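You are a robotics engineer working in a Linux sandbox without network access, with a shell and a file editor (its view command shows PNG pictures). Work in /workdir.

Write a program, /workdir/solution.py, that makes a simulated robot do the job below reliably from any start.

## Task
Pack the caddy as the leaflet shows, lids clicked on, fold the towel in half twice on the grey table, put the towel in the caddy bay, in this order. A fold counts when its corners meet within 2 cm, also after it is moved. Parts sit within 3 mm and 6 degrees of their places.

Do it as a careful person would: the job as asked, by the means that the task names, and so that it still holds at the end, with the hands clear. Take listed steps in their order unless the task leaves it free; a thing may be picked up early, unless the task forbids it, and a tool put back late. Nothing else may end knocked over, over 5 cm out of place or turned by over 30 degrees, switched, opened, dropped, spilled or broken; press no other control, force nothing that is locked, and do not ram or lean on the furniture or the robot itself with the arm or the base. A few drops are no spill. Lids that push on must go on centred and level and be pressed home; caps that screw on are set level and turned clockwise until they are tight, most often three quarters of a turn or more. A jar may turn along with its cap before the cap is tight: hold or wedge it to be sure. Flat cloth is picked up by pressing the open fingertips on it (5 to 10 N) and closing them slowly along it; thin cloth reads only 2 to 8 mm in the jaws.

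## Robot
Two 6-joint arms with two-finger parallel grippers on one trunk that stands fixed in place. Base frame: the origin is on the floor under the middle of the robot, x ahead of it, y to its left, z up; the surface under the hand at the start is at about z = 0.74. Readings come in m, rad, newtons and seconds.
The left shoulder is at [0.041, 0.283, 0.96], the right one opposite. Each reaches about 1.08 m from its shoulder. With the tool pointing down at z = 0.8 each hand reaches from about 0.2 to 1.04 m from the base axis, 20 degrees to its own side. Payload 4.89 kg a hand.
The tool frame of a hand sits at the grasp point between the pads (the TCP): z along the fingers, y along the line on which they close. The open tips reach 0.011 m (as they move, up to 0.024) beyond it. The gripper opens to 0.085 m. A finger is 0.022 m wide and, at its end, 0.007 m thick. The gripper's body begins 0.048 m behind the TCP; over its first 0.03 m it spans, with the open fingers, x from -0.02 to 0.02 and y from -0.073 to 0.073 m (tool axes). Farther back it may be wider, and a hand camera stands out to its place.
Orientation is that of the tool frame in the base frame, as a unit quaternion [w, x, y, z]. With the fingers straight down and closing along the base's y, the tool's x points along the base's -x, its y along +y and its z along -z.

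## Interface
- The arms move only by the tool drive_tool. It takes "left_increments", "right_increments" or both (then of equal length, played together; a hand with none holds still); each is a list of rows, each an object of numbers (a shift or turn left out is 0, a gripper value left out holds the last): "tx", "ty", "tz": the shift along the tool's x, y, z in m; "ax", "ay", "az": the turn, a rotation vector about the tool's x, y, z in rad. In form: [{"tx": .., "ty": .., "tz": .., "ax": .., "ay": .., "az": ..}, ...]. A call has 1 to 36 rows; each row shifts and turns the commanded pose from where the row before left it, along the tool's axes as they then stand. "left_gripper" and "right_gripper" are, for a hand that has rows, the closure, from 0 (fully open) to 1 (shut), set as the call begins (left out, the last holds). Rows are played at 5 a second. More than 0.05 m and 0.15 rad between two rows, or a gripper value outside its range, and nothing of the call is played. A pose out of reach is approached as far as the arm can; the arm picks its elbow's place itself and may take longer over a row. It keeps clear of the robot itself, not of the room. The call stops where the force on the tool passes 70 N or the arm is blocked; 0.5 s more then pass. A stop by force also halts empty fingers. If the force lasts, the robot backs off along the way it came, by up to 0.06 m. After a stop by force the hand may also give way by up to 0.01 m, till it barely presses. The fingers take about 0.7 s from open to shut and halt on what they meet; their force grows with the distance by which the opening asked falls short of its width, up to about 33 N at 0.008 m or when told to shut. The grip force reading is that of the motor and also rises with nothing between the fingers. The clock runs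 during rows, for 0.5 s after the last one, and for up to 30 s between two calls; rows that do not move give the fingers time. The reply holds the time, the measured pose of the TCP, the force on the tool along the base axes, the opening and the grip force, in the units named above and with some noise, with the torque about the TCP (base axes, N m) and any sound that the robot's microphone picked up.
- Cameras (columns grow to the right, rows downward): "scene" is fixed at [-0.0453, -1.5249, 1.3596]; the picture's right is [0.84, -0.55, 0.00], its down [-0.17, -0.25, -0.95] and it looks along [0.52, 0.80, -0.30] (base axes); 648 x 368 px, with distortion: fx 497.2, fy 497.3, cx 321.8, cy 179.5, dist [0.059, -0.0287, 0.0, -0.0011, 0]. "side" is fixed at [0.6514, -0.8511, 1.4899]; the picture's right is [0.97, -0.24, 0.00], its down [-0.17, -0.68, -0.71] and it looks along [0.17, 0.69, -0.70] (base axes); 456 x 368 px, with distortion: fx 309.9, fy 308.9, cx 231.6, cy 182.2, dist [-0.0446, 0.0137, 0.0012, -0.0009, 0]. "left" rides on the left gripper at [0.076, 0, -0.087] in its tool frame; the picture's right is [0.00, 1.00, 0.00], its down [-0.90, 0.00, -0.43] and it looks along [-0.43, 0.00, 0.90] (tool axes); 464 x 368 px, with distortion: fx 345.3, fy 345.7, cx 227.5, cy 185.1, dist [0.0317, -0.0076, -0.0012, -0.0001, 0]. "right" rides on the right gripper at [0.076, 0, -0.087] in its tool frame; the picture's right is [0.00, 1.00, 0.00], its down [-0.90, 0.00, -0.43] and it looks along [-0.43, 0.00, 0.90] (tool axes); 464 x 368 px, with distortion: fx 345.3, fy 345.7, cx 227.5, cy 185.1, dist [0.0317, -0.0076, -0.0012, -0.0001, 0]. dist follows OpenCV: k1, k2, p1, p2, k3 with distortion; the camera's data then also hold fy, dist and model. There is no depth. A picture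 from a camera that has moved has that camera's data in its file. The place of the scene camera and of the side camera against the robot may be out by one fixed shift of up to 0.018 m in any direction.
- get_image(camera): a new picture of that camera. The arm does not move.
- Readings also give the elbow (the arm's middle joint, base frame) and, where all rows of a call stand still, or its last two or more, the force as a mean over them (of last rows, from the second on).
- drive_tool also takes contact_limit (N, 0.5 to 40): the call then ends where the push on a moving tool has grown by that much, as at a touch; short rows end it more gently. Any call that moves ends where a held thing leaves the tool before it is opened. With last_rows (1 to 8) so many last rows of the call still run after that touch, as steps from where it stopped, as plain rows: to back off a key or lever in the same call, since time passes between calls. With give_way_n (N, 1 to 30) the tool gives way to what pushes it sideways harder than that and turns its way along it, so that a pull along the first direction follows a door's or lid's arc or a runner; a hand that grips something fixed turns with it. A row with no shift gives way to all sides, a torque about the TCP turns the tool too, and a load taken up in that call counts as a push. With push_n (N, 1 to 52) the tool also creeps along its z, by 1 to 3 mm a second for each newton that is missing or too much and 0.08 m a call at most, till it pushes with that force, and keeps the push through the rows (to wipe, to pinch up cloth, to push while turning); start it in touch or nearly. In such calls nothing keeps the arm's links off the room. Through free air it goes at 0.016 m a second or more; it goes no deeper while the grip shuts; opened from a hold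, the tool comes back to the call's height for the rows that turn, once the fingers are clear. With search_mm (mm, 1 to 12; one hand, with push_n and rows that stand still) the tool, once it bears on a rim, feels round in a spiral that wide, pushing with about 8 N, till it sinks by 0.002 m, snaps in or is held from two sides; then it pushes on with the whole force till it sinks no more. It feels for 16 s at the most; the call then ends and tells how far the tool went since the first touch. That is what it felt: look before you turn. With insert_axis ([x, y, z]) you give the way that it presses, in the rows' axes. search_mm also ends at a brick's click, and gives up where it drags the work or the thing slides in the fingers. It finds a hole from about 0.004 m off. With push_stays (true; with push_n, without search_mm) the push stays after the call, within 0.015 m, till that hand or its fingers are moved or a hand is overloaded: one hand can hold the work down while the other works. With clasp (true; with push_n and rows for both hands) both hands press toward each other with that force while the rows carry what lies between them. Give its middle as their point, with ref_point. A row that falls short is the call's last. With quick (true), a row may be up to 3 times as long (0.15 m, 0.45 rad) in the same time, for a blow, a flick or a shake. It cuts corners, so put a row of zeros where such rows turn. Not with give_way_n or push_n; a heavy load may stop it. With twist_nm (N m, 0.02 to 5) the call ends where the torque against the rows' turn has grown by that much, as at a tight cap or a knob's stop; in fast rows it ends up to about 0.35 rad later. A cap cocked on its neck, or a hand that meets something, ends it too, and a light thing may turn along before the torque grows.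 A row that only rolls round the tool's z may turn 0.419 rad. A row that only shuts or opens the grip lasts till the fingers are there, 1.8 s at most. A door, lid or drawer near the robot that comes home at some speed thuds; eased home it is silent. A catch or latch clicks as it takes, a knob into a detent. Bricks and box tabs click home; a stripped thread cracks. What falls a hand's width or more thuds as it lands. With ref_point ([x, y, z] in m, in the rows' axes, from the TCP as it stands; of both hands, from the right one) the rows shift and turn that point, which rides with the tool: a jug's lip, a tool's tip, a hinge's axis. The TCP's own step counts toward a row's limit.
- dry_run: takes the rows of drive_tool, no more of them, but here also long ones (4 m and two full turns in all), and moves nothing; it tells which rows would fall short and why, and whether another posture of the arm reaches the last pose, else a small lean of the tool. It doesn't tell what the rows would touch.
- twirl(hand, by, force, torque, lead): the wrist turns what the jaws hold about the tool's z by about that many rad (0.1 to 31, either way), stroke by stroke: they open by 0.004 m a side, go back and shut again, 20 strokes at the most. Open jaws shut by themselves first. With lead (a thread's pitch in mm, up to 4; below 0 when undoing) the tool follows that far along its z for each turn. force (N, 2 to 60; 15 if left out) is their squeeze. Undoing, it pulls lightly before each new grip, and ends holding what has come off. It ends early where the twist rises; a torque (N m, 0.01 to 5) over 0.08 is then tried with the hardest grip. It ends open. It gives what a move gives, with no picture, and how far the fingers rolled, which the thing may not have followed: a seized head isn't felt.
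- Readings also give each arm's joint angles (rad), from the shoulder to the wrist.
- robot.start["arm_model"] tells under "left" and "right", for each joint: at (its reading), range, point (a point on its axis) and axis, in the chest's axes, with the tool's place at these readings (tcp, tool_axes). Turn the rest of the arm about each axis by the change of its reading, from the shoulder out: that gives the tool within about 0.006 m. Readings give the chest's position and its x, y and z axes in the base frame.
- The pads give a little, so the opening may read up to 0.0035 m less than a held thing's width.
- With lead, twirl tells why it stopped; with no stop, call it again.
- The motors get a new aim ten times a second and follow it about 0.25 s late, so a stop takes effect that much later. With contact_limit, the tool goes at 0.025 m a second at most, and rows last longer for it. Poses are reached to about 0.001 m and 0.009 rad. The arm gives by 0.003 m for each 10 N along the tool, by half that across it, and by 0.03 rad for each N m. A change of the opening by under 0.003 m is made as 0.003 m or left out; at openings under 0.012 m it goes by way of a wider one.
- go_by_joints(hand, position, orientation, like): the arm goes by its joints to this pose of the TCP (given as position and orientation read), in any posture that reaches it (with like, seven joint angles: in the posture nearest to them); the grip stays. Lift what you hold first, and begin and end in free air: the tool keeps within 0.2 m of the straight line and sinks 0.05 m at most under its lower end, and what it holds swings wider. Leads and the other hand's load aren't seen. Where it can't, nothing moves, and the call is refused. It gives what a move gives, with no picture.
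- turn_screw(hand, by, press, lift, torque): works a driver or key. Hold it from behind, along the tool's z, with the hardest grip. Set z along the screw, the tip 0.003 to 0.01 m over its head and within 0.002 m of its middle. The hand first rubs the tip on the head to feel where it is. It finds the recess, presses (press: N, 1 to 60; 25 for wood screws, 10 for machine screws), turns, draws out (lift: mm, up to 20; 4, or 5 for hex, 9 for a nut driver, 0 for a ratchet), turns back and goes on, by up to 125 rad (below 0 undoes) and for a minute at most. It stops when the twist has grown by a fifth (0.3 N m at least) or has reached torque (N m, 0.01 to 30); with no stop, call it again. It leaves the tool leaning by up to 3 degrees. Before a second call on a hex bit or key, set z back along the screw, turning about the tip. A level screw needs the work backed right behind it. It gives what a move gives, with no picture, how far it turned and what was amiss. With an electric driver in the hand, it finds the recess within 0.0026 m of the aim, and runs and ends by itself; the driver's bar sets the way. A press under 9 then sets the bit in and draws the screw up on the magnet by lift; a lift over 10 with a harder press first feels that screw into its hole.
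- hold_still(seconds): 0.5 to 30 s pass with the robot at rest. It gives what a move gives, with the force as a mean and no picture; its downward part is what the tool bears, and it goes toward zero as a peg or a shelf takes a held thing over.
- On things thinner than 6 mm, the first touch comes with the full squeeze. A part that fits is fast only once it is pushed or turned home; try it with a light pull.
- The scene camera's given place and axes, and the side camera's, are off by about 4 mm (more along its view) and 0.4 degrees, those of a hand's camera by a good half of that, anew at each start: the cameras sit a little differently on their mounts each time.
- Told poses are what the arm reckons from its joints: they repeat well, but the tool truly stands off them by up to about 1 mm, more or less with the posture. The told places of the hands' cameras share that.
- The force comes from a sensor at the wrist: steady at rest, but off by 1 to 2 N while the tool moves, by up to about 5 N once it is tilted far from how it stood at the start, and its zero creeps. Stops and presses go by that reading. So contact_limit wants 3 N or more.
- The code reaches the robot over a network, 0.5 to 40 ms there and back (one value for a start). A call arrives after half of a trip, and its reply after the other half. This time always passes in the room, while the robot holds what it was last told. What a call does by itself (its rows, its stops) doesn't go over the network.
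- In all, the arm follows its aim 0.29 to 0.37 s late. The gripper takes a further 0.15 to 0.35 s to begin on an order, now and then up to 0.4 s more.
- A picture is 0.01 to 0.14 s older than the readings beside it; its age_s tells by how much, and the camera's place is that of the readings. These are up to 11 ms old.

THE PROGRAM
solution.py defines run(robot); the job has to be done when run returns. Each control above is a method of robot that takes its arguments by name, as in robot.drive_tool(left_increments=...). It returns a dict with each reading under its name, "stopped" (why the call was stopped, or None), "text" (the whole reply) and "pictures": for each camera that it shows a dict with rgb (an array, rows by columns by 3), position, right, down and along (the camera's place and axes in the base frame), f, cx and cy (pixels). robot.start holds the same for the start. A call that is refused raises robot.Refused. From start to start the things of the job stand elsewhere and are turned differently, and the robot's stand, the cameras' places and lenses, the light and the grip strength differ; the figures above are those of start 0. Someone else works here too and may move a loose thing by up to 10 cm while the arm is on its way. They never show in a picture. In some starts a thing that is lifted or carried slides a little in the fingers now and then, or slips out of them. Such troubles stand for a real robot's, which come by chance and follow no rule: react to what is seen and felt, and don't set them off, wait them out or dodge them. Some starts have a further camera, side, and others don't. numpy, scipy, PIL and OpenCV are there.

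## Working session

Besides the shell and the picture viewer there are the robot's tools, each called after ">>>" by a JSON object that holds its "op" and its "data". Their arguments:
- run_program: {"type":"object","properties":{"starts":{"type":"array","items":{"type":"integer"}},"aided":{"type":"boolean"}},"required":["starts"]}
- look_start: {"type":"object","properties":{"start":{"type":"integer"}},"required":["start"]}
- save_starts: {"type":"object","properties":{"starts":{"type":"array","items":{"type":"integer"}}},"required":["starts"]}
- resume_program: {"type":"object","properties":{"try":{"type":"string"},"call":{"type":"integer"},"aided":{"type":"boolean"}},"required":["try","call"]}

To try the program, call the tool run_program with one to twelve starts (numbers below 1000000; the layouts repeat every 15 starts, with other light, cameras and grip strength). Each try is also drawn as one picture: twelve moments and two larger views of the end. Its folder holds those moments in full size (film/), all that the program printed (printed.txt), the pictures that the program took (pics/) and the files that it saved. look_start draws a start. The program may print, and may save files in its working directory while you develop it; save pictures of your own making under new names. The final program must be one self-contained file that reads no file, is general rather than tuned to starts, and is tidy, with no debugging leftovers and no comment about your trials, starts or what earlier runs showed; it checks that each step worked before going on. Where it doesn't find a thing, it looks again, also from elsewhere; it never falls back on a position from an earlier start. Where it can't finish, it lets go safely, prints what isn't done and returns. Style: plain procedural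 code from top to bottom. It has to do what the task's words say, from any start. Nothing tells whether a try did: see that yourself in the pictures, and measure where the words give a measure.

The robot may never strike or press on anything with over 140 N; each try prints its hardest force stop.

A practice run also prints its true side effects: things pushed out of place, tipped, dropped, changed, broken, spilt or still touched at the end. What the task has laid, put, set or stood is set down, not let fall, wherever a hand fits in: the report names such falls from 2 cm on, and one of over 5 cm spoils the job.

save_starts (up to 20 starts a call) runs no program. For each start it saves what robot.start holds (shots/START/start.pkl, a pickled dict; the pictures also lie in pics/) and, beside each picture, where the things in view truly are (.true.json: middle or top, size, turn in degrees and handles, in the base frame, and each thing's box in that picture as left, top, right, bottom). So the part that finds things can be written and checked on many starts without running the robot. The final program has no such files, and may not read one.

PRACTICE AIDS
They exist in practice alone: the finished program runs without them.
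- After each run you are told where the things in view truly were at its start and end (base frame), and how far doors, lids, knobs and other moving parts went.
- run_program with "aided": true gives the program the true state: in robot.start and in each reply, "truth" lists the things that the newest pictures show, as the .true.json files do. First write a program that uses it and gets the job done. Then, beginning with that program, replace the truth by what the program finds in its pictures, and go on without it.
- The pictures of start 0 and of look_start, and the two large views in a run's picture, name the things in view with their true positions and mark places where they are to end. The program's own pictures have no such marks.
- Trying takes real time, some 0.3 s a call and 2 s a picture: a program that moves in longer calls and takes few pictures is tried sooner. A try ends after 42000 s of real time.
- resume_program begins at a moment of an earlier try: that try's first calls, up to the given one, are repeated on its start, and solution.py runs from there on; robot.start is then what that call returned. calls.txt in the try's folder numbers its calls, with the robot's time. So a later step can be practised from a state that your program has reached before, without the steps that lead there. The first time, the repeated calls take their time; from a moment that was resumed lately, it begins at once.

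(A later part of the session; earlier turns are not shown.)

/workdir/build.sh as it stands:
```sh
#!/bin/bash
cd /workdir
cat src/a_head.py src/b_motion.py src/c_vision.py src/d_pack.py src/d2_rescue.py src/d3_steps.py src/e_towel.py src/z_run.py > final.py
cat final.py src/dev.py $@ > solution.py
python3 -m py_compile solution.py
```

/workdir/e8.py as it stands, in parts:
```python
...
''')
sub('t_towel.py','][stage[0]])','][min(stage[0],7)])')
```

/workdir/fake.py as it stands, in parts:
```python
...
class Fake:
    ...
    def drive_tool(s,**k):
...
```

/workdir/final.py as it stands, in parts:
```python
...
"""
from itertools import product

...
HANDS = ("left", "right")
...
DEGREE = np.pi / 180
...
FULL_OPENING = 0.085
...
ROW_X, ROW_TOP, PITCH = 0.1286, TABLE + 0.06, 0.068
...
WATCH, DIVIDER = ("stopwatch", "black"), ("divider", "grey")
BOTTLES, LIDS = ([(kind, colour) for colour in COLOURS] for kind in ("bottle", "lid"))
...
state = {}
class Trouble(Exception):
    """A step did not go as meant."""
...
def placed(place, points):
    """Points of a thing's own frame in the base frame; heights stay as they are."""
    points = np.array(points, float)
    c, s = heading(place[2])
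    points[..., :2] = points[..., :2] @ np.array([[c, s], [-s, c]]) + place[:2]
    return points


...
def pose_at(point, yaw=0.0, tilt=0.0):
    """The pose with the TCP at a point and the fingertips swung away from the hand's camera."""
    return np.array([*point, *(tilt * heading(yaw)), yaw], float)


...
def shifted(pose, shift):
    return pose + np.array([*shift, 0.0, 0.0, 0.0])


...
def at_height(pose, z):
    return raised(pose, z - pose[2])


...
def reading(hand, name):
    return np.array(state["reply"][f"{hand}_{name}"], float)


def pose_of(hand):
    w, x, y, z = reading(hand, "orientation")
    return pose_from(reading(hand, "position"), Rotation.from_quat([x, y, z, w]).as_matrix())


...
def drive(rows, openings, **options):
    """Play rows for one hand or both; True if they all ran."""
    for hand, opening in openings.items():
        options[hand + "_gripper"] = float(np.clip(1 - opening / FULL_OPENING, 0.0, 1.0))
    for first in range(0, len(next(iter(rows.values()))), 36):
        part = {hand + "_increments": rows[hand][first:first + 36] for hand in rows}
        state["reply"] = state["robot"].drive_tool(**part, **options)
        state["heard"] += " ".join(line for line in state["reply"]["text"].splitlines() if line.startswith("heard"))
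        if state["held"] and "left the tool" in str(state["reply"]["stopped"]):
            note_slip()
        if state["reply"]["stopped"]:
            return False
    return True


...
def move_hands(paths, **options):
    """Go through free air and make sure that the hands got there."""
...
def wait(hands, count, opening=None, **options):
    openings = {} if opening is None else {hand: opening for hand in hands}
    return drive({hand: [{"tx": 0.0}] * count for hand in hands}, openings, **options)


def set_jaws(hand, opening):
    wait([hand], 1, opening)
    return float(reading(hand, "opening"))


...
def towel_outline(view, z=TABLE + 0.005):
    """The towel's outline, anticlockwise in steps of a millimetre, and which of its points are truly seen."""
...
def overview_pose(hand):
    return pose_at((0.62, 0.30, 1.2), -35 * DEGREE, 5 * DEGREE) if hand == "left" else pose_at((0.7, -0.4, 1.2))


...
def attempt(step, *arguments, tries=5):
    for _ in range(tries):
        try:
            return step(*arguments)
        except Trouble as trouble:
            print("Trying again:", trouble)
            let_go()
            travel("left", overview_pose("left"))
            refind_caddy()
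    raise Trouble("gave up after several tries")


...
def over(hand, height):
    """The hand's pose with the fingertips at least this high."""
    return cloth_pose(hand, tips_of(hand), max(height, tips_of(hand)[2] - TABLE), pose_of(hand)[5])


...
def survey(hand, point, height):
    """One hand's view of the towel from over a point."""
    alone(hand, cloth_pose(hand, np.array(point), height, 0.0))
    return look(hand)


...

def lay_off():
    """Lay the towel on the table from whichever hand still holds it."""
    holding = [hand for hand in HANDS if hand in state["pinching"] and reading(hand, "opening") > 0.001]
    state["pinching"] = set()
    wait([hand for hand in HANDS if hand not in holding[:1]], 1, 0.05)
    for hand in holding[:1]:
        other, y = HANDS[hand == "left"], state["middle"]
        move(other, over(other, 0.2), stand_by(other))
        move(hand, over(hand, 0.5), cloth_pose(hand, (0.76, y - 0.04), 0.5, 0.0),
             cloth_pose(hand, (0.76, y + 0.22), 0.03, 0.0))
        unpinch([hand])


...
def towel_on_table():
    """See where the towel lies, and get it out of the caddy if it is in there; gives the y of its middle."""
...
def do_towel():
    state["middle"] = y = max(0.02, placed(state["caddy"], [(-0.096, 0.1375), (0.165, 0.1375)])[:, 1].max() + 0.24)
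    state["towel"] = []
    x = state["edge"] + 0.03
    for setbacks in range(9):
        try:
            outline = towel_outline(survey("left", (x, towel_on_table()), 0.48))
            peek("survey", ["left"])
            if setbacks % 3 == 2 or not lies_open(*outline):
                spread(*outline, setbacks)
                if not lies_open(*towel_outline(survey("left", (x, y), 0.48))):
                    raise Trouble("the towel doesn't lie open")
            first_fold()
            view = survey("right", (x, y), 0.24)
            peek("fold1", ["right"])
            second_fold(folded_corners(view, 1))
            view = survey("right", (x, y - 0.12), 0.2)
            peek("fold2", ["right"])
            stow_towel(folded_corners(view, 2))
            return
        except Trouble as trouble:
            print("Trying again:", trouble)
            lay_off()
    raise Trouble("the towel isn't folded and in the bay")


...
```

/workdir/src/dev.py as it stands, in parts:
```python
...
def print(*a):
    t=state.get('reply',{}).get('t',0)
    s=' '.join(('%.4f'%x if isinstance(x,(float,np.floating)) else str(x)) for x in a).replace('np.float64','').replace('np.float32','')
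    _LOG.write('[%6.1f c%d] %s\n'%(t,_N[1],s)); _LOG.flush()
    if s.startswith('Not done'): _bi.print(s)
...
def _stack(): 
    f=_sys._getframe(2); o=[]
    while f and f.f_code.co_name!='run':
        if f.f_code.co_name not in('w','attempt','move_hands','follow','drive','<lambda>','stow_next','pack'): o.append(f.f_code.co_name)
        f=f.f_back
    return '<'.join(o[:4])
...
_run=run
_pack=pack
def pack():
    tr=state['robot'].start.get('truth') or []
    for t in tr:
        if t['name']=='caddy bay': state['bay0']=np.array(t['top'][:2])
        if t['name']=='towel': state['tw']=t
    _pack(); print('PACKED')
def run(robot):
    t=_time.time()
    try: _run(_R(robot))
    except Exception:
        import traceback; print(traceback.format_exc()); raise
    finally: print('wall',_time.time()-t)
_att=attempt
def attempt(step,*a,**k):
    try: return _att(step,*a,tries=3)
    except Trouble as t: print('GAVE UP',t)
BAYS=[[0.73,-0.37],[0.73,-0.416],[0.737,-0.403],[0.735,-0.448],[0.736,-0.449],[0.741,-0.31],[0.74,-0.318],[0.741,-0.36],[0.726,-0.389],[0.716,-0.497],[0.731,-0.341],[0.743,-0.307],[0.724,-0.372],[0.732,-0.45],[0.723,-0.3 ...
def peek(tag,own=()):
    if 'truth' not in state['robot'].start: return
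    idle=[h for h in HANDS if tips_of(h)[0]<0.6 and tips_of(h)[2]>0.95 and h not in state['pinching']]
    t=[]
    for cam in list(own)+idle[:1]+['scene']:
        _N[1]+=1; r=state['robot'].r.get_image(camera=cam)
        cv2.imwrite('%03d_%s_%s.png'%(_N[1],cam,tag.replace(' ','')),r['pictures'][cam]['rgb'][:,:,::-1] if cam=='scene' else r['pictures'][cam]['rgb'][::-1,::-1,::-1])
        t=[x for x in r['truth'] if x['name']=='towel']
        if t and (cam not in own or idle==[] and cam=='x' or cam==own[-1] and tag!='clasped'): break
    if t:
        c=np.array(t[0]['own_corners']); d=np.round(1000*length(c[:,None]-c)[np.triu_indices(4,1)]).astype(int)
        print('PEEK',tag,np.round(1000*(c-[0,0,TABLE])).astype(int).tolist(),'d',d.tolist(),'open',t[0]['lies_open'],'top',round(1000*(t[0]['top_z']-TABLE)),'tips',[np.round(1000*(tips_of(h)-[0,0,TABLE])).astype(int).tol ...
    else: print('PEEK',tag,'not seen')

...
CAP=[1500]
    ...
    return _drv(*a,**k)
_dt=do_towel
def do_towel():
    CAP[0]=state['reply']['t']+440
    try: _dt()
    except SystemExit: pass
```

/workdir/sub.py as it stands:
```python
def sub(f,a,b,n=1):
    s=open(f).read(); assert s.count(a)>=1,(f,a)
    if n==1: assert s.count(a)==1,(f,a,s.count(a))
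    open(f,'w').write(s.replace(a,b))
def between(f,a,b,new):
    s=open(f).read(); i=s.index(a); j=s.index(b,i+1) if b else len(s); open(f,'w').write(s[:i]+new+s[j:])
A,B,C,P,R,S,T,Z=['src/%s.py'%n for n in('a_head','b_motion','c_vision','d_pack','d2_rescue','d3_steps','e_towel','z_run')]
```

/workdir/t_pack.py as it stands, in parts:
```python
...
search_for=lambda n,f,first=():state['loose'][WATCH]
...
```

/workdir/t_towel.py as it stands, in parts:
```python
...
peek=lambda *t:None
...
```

```bash
cd /workdir && ls runs/016_start48 | grep -v "pkl\|png"; ls runs/016_start48/film runs/016_start48/pics | head -30; cat t_acc.py; cat tc.py | head -30; tail -5 runs/016_start48/calls.txt | cut -c1-200
```

```text
calls.txt
film
log.txt
pics
printed.txt
solution.py
runs/016_start48/film:
00_0s.png
01_50s.png
02_102s.png
03_153s.png
04_253s.png
05_406s.png
06_600s.png
07_648s.png
08_682s.png
09_692s.png
10_727s.png
11_778s.png

runs/016_start48/pics:
000_left.json
000_left.png
000_right.json
000_right.png
000_scene.json
000_scene.png
000_side.json
000_side.png
003_right.json
003_right.png
006_right.json
006_right.png
008_right.json
008_right.png
011_right.json
import pickle,glob,sys,numpy as np,re
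np.set_printoptions(precision=1,suppress=True,linewidth=200)
def offs(truth):
    g=lambda n:[t for t in truth if t['name']==n]
    div=g('caddy divider'); bay=g('caddy bay'); cad=g('training caddy')
    if len(div)<3 or not cad: return None
    D=np.array([d['centre'][:2] for d in div]); D=D[np.argsort(-D[:,1])]
    if np.abs(np.linalg.norm(np.diff(D,axis=0),axis=1)-0.068).max()>0.004: return None
    a=np.radians(cad[0]['yaw']+90); ex=np.array([np.cos(a),np.sin(a)]); ey=np.array([-ex[1],ex[0]])
    c=np.array(cad[0]['centre'][:2])+0.0948*ex+0.0275*ey
    out=np.full((4,2),np.nan)
    for b in g('sports bottle'):
        p=np.array(b['centre'][:2])-(D.mean(0)+c)/2; q=np.array([p@ex,p@ey]); k=int(round(1.5-q[1]/0.068))
        if 0<=k<4 and abs(q[0])<0.01: out[k]=(q-[0,(1.5-k)*0.068])*1000
    return out,(D.mean(0)-c)@np.c_[ex,ey]*1000
A=[];B=[];M=[];C=[]
for run in sys.argv[1].split(','):
  for d in sorted(glob.glob(f'runs/{run}_start*')):
    fs=sorted(glob.glob(d+'/*.pkl')); lid=[i for i,f in enumerate(fs) if 'click_lid' in f]; w=[f for f in fs if 'stow_watch' in f]
    if not lid or not w: continue
    pre=None
    for f in fs[lid[0]::-1][:4]:
        r=offs(pickle.load(open(f,'rb'))[1] or [])
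        if r and np.isfinite(r[0]).all(): pre=r[0]; break
    _,t,_,st=pickle.load(open(w[-1],'rb')); r=offs(t or [])
    if pre is None or r is None: continue
    m=np.array([st['mouth'].get(c,[np.nan]*2) for c in st['order']])*1000
    print(d[5:],'pre',pre.ravel(),'end',r[0].ravel(),'|end|',np.linalg.norm(r[0],axis=1),'err',(m-pre).ravel())
    A.append(pre);B.append(r[0]);M.append(m);C.append(r[1])
A,B,M=map(np.array,(A,B,M))
print('div-c',np.mean(C,0),np.std(C,0))
for n,X in (('pre',A),('end',B),('end-pre',B-A),('meas-pre',M-A)): print(n,np.nanmean(X,0).ravel(),np.nanstd(X,0).ravel())
print('over 3:',(np.linalg.norm(B,axis=2)>3).mean(),(np.linalg.norm(A,axis=2)>3).mean())
import sys,re
run=sys.argv[1]
for s in sys.argv[2].split(','):
    L=open(f'runs/{run}_start{s}/log.txt').read().split('PACKED')[-1].splitlines()
    print('==',s); n=0
    lo,hi=(int(x) for x in sys.argv[3].split('-')) if len(sys.argv)>3 else (0,9999)
    for l in L:
        m=re.match(r'\[ *[\d.]+ c(\d+)\] *(.*)',l)
        if not m or not lo<=int(m[1])<=hi: continue
        t=m[2].replace('array(','').replace(')','').replace('(','')
        if t.startswith('holding'):
            v=re.findall(r"'(\w)\w+', ([\d.]+), \[([^\]]*)\]",t); t='   h '+' '.join(f"{a}{float(b)*1000:.1f}[{','.join(str(round(float(x))) for x in c.split(','))}]" for a,b,c in v)
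            print(t,end=''); continue
        if t.startswith(('heap corners','triangle corners','variant','!')) and len(sys.argv)<5: continue
        t=re.sub(r'(\d\.\d{3})\d+',r'\1',t).replace(', ',',').replace('PEEK ','')
        t=re.sub(r' +',' ',t); t=re.sub(r' open [\d.]+','',t)
        print('\n'+m[1],t[:170],end='')
    print()
477 773.1 s drive_tool
478 774.7 s drive_tool
479 777.3 s drive_tool
480 777.3 s get_image
481 777.5 s get_image
```

```bash
cd /workdir && cp -r src src_bak_022 && cat > e9.py <<'EOF'
from sub import *
# refusals become troubles
sub(B,'''        state["reply"] = state["robot"].drive_tool(**part, **options)
''','''        try:
            state["reply"] = state["robot"].drive_tool(**part, **options)
        except state["robot"].Refused as refusal:
            raise Trouble(f"a move was refused: {refusal}") from None
''')
between(S,'def pack():',None,'''def take_stock():
    """Find the caddy and the rack, and read the order of the bottles off the leaflet."""
    move_hands({hand: [at_height(pose_of(hand), 1.1), overview_pose(hand)] for hand in HANDS},
               openings=dict.fromkeys(HANDS, FULL_OPENING))
    state["caddy"] = search_for("caddy", find_caddy)
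    attempt(calibrate)
    behind = pose_at((*placed(state["caddy"], (0.12, 0.02)), 1.05), 0.0, 15 * DEGREE)
    state["rack"] = search_for("rack", find_rack, [behind])
    reading_pose = pose_at((*placed(state["rack"], (-0.08, -0.06)), 1.03), 0.0, 30 * DEGREE)
    state["order"] = search_for("plan on the leaflet", read_leaflet,
                                [reading_pose, shifted(reading_pose, (0.04, -0.06, 0.0))])
    state["leaflet"] = search_for("leaflet", find_leaflet, [reading_pose, behind])


def pack_dividers():
    for y in (-PITCH, 0.0, PITCH):
        attempt(insert_divider, y)
    state["racked"] = []


def pack_bottles():
    for _ in BOTTLES:
        attempt(stow_next, BOTTLES)


def pack_lids():
    for _ in LIDS:
        attempt(stow_next, LIDS)
    attempt(centre_bottles)


def pack_watch():
    attempt(stow_next, [WATCH])


''')
sub(T,'''    state["pinching"] = set()
    wait([hand for hand in HANDS if hand not in holding[:1]], 1, 0.05)
''','''    state["pinching"] = set(holding[:1])
    wait([hand for hand in HANDS if hand not in holding[:1]], 1, 0.05)
''')
sub(T,'def do_towel():','def fold_and_stow():')
sub(T,'''        try:
            outline = towel_outline(survey("left", (x, towel_on_table()), 0.48))''','''        try:
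            lay_off()
            outline = towel_outline(survey("left", (x, towel_on_table()), 0.48))''')
sub(T,'''            print("Trying again:", trouble)
            lay_off()
    raise Trouble("the towel isn't folded and in the bay")
''','''            print("Trying again:", trouble)
    raise Trouble("gave up on the towel after several tries")
''')
open(Z,'w').write('''
# ---------------------------------------------------------------- the job

def stand_clear():
    """Open both hands and lift them off everything."""
    wait(HANDS, 1, 0.06)
    move_hands({hand: [over(hand, 0.3)] for hand in HANDS}, step=0.02)


def run(robot):
    state.clear()
    state.update(robot=robot, reply=robot.start, heard="", white={}, mount={hand: np.zeros(6) for hand in HANDS},
                 racked=[], failed=[], filled=[], fallen={}, loose={}, stowed=set(), mouth={}, towel=[], held=None,
                 pinching=set())
    steps = [(take_stock, "finding the caddy and reading the leaflet"), (pack_dividers, "putting in the dividers"),
             (pack_bottles, "putting in the bottles"), (pack_lids, "clicking the lids on"),
             (pack_watch, "putting in the stopwatch"), (fold_and_stow, "folding the towel and laying it in the bay")]
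    try:
        while steps:
            steps[0][0]()
            steps.pop(0)
    except Trouble as trouble:
        print("Stopped:", trouble)
        print("Not done:", "; ".join(name for _, name in steps))
        for step in (let_go, lay_off, stand_clear):
            with suppress(Trouble):
                step()
''')
sub(A,'from itertools import product','from contextlib import suppress\nfrom itertools import product')
d='src/dev.py'
between(d,'_pack=pack','def run(robot)','')
sub(d,'''_dt=do_towel
def do_towel():
    CAP[0]=state['reply']['t']+440
''','''_dt=fold_and_stow
def fold_and_stow():
    print('PACKED'); CAP[0]=state['reply']['t']+600
''')
sub(d,"('w','attempt','move_hands','follow','drive','<lambda>','stow_next','pack')","('w','attempt','move_hands','follow','drive','<lambda>','stow_next')")
EOF
python3 e9.py && ./build.sh && cat fake.py t_pack.py | cut -c1-220
```

```text
# kinematic stand-in: catches coding errors and reach problems offline (no physics, no real pictures)
import json,sys,time,pickle
import numpy as np
src=open('/workdir/final.py').read()
exec(src); np.set_printoptions(precision=3,suppress=True,linewidth=200)
note=lambda *a:None
LOG=[]
class Fake:
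    def __init__(s):
        s.p={'left':np.array([.58,.21,1.06]),'right':np.array([.68,-.38,1.04])}; s.R={h:POINTING_DOWN.copy() for h in HANDS}; s.o={h:.085 for h in HANDS}; s.t=0; s.start=s.rep()
    def rep(s):
        r={'text':'heard: snap','stopped':None,'t':s.t}
        for h in HANDS:
            x,y,z,w=Rotation.from_matrix(s.R[h]).as_quat(); r.update({h+'_position':s.p[h].copy(),h+'_orientation':[w,x,y,z],h+'_opening':s.o[h],h+'_force':[0,0,0]})
        return r
    def drive_tool(s,**k):
        n=0
        for h in HANDS:
            if h+'_gripper' in k:
                s.o[h]=.085*(1-k[h+'_gripper'])
                if len(k[h+'_increments'])==1 and s.o[h]<.06 and round(s.o[h]+.008,4) in (NECK,LID_WIDTH,WATCH_LENGTH,WATCH_WIDTH): s.o[h]+=.008
                if s.o[h]<.002: s.o[h]=.0058
            rows=k.get(h+'_increments',[]); n=max(n,len(rows))
            for r in rows:
                d=np.array([r.get(a,0) for a in('tx','ty','tz')]); a=np.array([r.get(a,0) for a in('ax','ay','az')])
                assert length(d)<=.05 and length(a)<=.15,(d,a)
                s.p[h]=s.p[h]+s.R[h]@d; s.R[h]=s.R[h]@Rotation.from_rotvec(a).as_matrix()
                state['reply']=s.rep(); pose=pose_of(h); LOG.append((h,pose,state['held'] and state['held']['thing']))
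                if spare_reach(h,pose)<0: print('  out of reach',h,pose,spare_reach(h,pose),sys._getframe(4).f_code.co_name)
        s.t+=n*.2+.5
        return s.rep()
def layout(s):
    T=json.load(open(f'/workdir/shots/{s}/pics/000_scene.true.json'))['things']; g=lambda n:[x for x in T if x['name']==n]
    b=g('caddy bay')[0]; robot=Fake(); state.clear()
    state.update(robot=robot,reply=robot.start,heard='',held=None,mouth={},order=list(COLOURS),caddy=np.array([*b['top'][:2],np.radians(b['yaw']+90)]),rack=np.array([*g('caddy divider')[1]['centre'][:2],0]),stowed=set(),
    state.update(failed=[],leaflet=np.array([state['rack'][0]+.085,state['rack'][1]-.075,0]))
    tw=g('towel')[0]; cs=np.array(tw['corners'])[:,:2]; state['towel']=np.concatenate([np.linspace(a,b,8) for a,b in zip(cs,np.roll(cs,1,0))]); state['tw']=tw; state['bay0']=np.array(b['top'][:2])
    for k,n in(('bottle','sports bottle'),('lid','bottle lid')):
        for c,x in zip(COLOURS,g(n)): state['loose'][k,c]=np.array([*x['centre'][:2],0])
    w=g('black stopwatch')[0]; state['loose'][WATCH]=np.array([*w['centre'][:2],wrapped(np.radians(w['yaw']+90))])
exec(open('/workdir/fake.py').read())
look=lambda h:None
track_caddy=lambda v:None
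sight=lambda v,t:state['loose'][t]
locate=lambda things:things
view_from=lambda pose:travel('right',within_reach('right',pose),opening=.085)
search_for=lambda n,f,first=():state['loose'][WATCH]
fit=lambda views,shape,colour,place,*a:(np.array(place),0,1.0)
_feel=feel
def feel(hand,pose,limit=5,step=.004):
    if sys._getframe(1).f_code.co_name=='click_lid': pose=raised(pose,.007)
    return _feel(hand,pose,limit,step)
ims=[]
for s in map(int,sys.argv[1:]):
    layout(s); LOG.clear(); t0=time.time(); B=obstacles()
    im=np.full((520,1000,3),255,np.uint8); P=lambda p:(int((0.45-p[1])*1000*.95),int((1.1-p[0])*1000*.95))
    g=plan_grid((.85,-.1),.27,.55,.003); m=beside(B,g).min(-1)<0
    for p in g[m]: cv2.circle(im,P(p),2,(190,190,190),-1)
    try:
        for things in [BOTTLES]*4+[LIDS]*4+[[WATCH]]: stow_next(things)
    except Trouble as t: print('TROUBLE',t)
    print(s,'sim',round(state['robot'].t),'cpu',round(time.time()-t0,1))
    for h,p,t in LOG:
        if t:
            base={'bottle':.845+.04,'lid':.765,'stopwatch':.77}[t[0]]
            cv2.circle(im,P(p),int(2+max(0,p[2]-base)*70),{'bottle':(0,0,255),'lid':(255,0,0),'stopwatch':(0,0,0)}[t[0]],1)
    ims.append(im)
from mont import mont
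mont(ims,'v/paths.png',3,.6)
```

```bash
cd /workdir && cat > e10.py <<'EOF'
from sub import *
sub(T,'''    holding = [hand for hand in HANDS if hand in state["pinching"] and reading(hand, "opening") > 0.001]
    state["pinching"] = set(holding[:1])
    wait([hand for hand in HANDS if hand not in holding[:1]], 1, 0.05)
    for hand in holding[:1]:
''','''    holding = [hand for hand in HANDS if hand in state["pinching"] and reading(hand, "opening") > 0.001][:1]
    for hand in state["pinching"] - set(holding):
        set_jaws(hand, 0.05)
    state["pinching"] = set(holding)
    for hand in holding:
''')
sub(Z,'''def stand_clear():
    """Open both hands and lift them off everything."""
    wait(HANDS, 1, 0.06)
''','''def stand_clear():
''')
d='src/dev.py'
between(d,'_att=attempt','def peek(','')
sub(d,"['t']+600","['t']+460")
sub('t_towel.py','do_towel()','fold_and_stow()')
sub('fake.py','class Fake:\n','class Fake:\n    Refused=KeyError\n')
EOF
python3 e10.py && ./build.sh && (timeout 250 python3 t_towel.py 2>&1 | tail -3 | cut -c1-200; timeout 250 python3 t_pack.py 0 3 | tail; python3 - <<'EOF'
import ast,builtins
src=open('/workdir/final.py').read(); t=ast.parse(src)
names={n.id for n in ast.walk(t) if isinstance(n,ast.Name) and isinstance(n.ctx,ast.Load)}
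defs={n.name for n in ast.walk(t) if isinstance(n,(ast.FunctionDef,ast.ClassDef))}|{n.id for n in ast.walk(t) if isinstance(n,ast.Name) and isinstance(n.ctx,ast.Store)}|{a.arg for n in ast.walk(t) if isinstance(n,ast.arguments) for a in n.args+n.kwonlyargs+[x for x in(n.vararg,n.kwarg) if x]}|{(a.asname or a.name) for n in ast.walk(t) if isinstance(n,(ast.Import,ast.ImportFrom)) for a in n.names}|{n.name for n in ast.walk(t) if isinstance(n,ast.ExceptHandler)}
print('undefined',names-defs-set(dir(builtins)))
top={n.name for n in t.body if isinstance(n,ast.FunctionDef)}|{x.id for n in t.body if isinstance(n,ast.Assign) for y in n.targets for x in ast.walk(y) if isinstance(x,ast.Name)}
print('unused',top-names)
EOF
)
```

```text
2 0.02 199 max q4 4.48 [8] (np.float64(0.00979260143430376), 'right', (0.764, -0.5, 0.807, 0.049, 0.696, -0.07))
5 0.068 199 max q4 4.61 [8] (np.float64(0.009792601434302313), 'right', (0.774, -0.405, 0.807, 0.0, 0.698, 0.0))
14 0.074 199 max q4 4.63 [8] (np.float64(0.009792601434302441), 'right', (0.76, -0.403, 0.807, -0.024, 0.698, 0.035))
0 sim 224 cpu 20.1
3 sim 231 cpu 17.7
undefined {'peek', 'note'}
unused {'run'}
```

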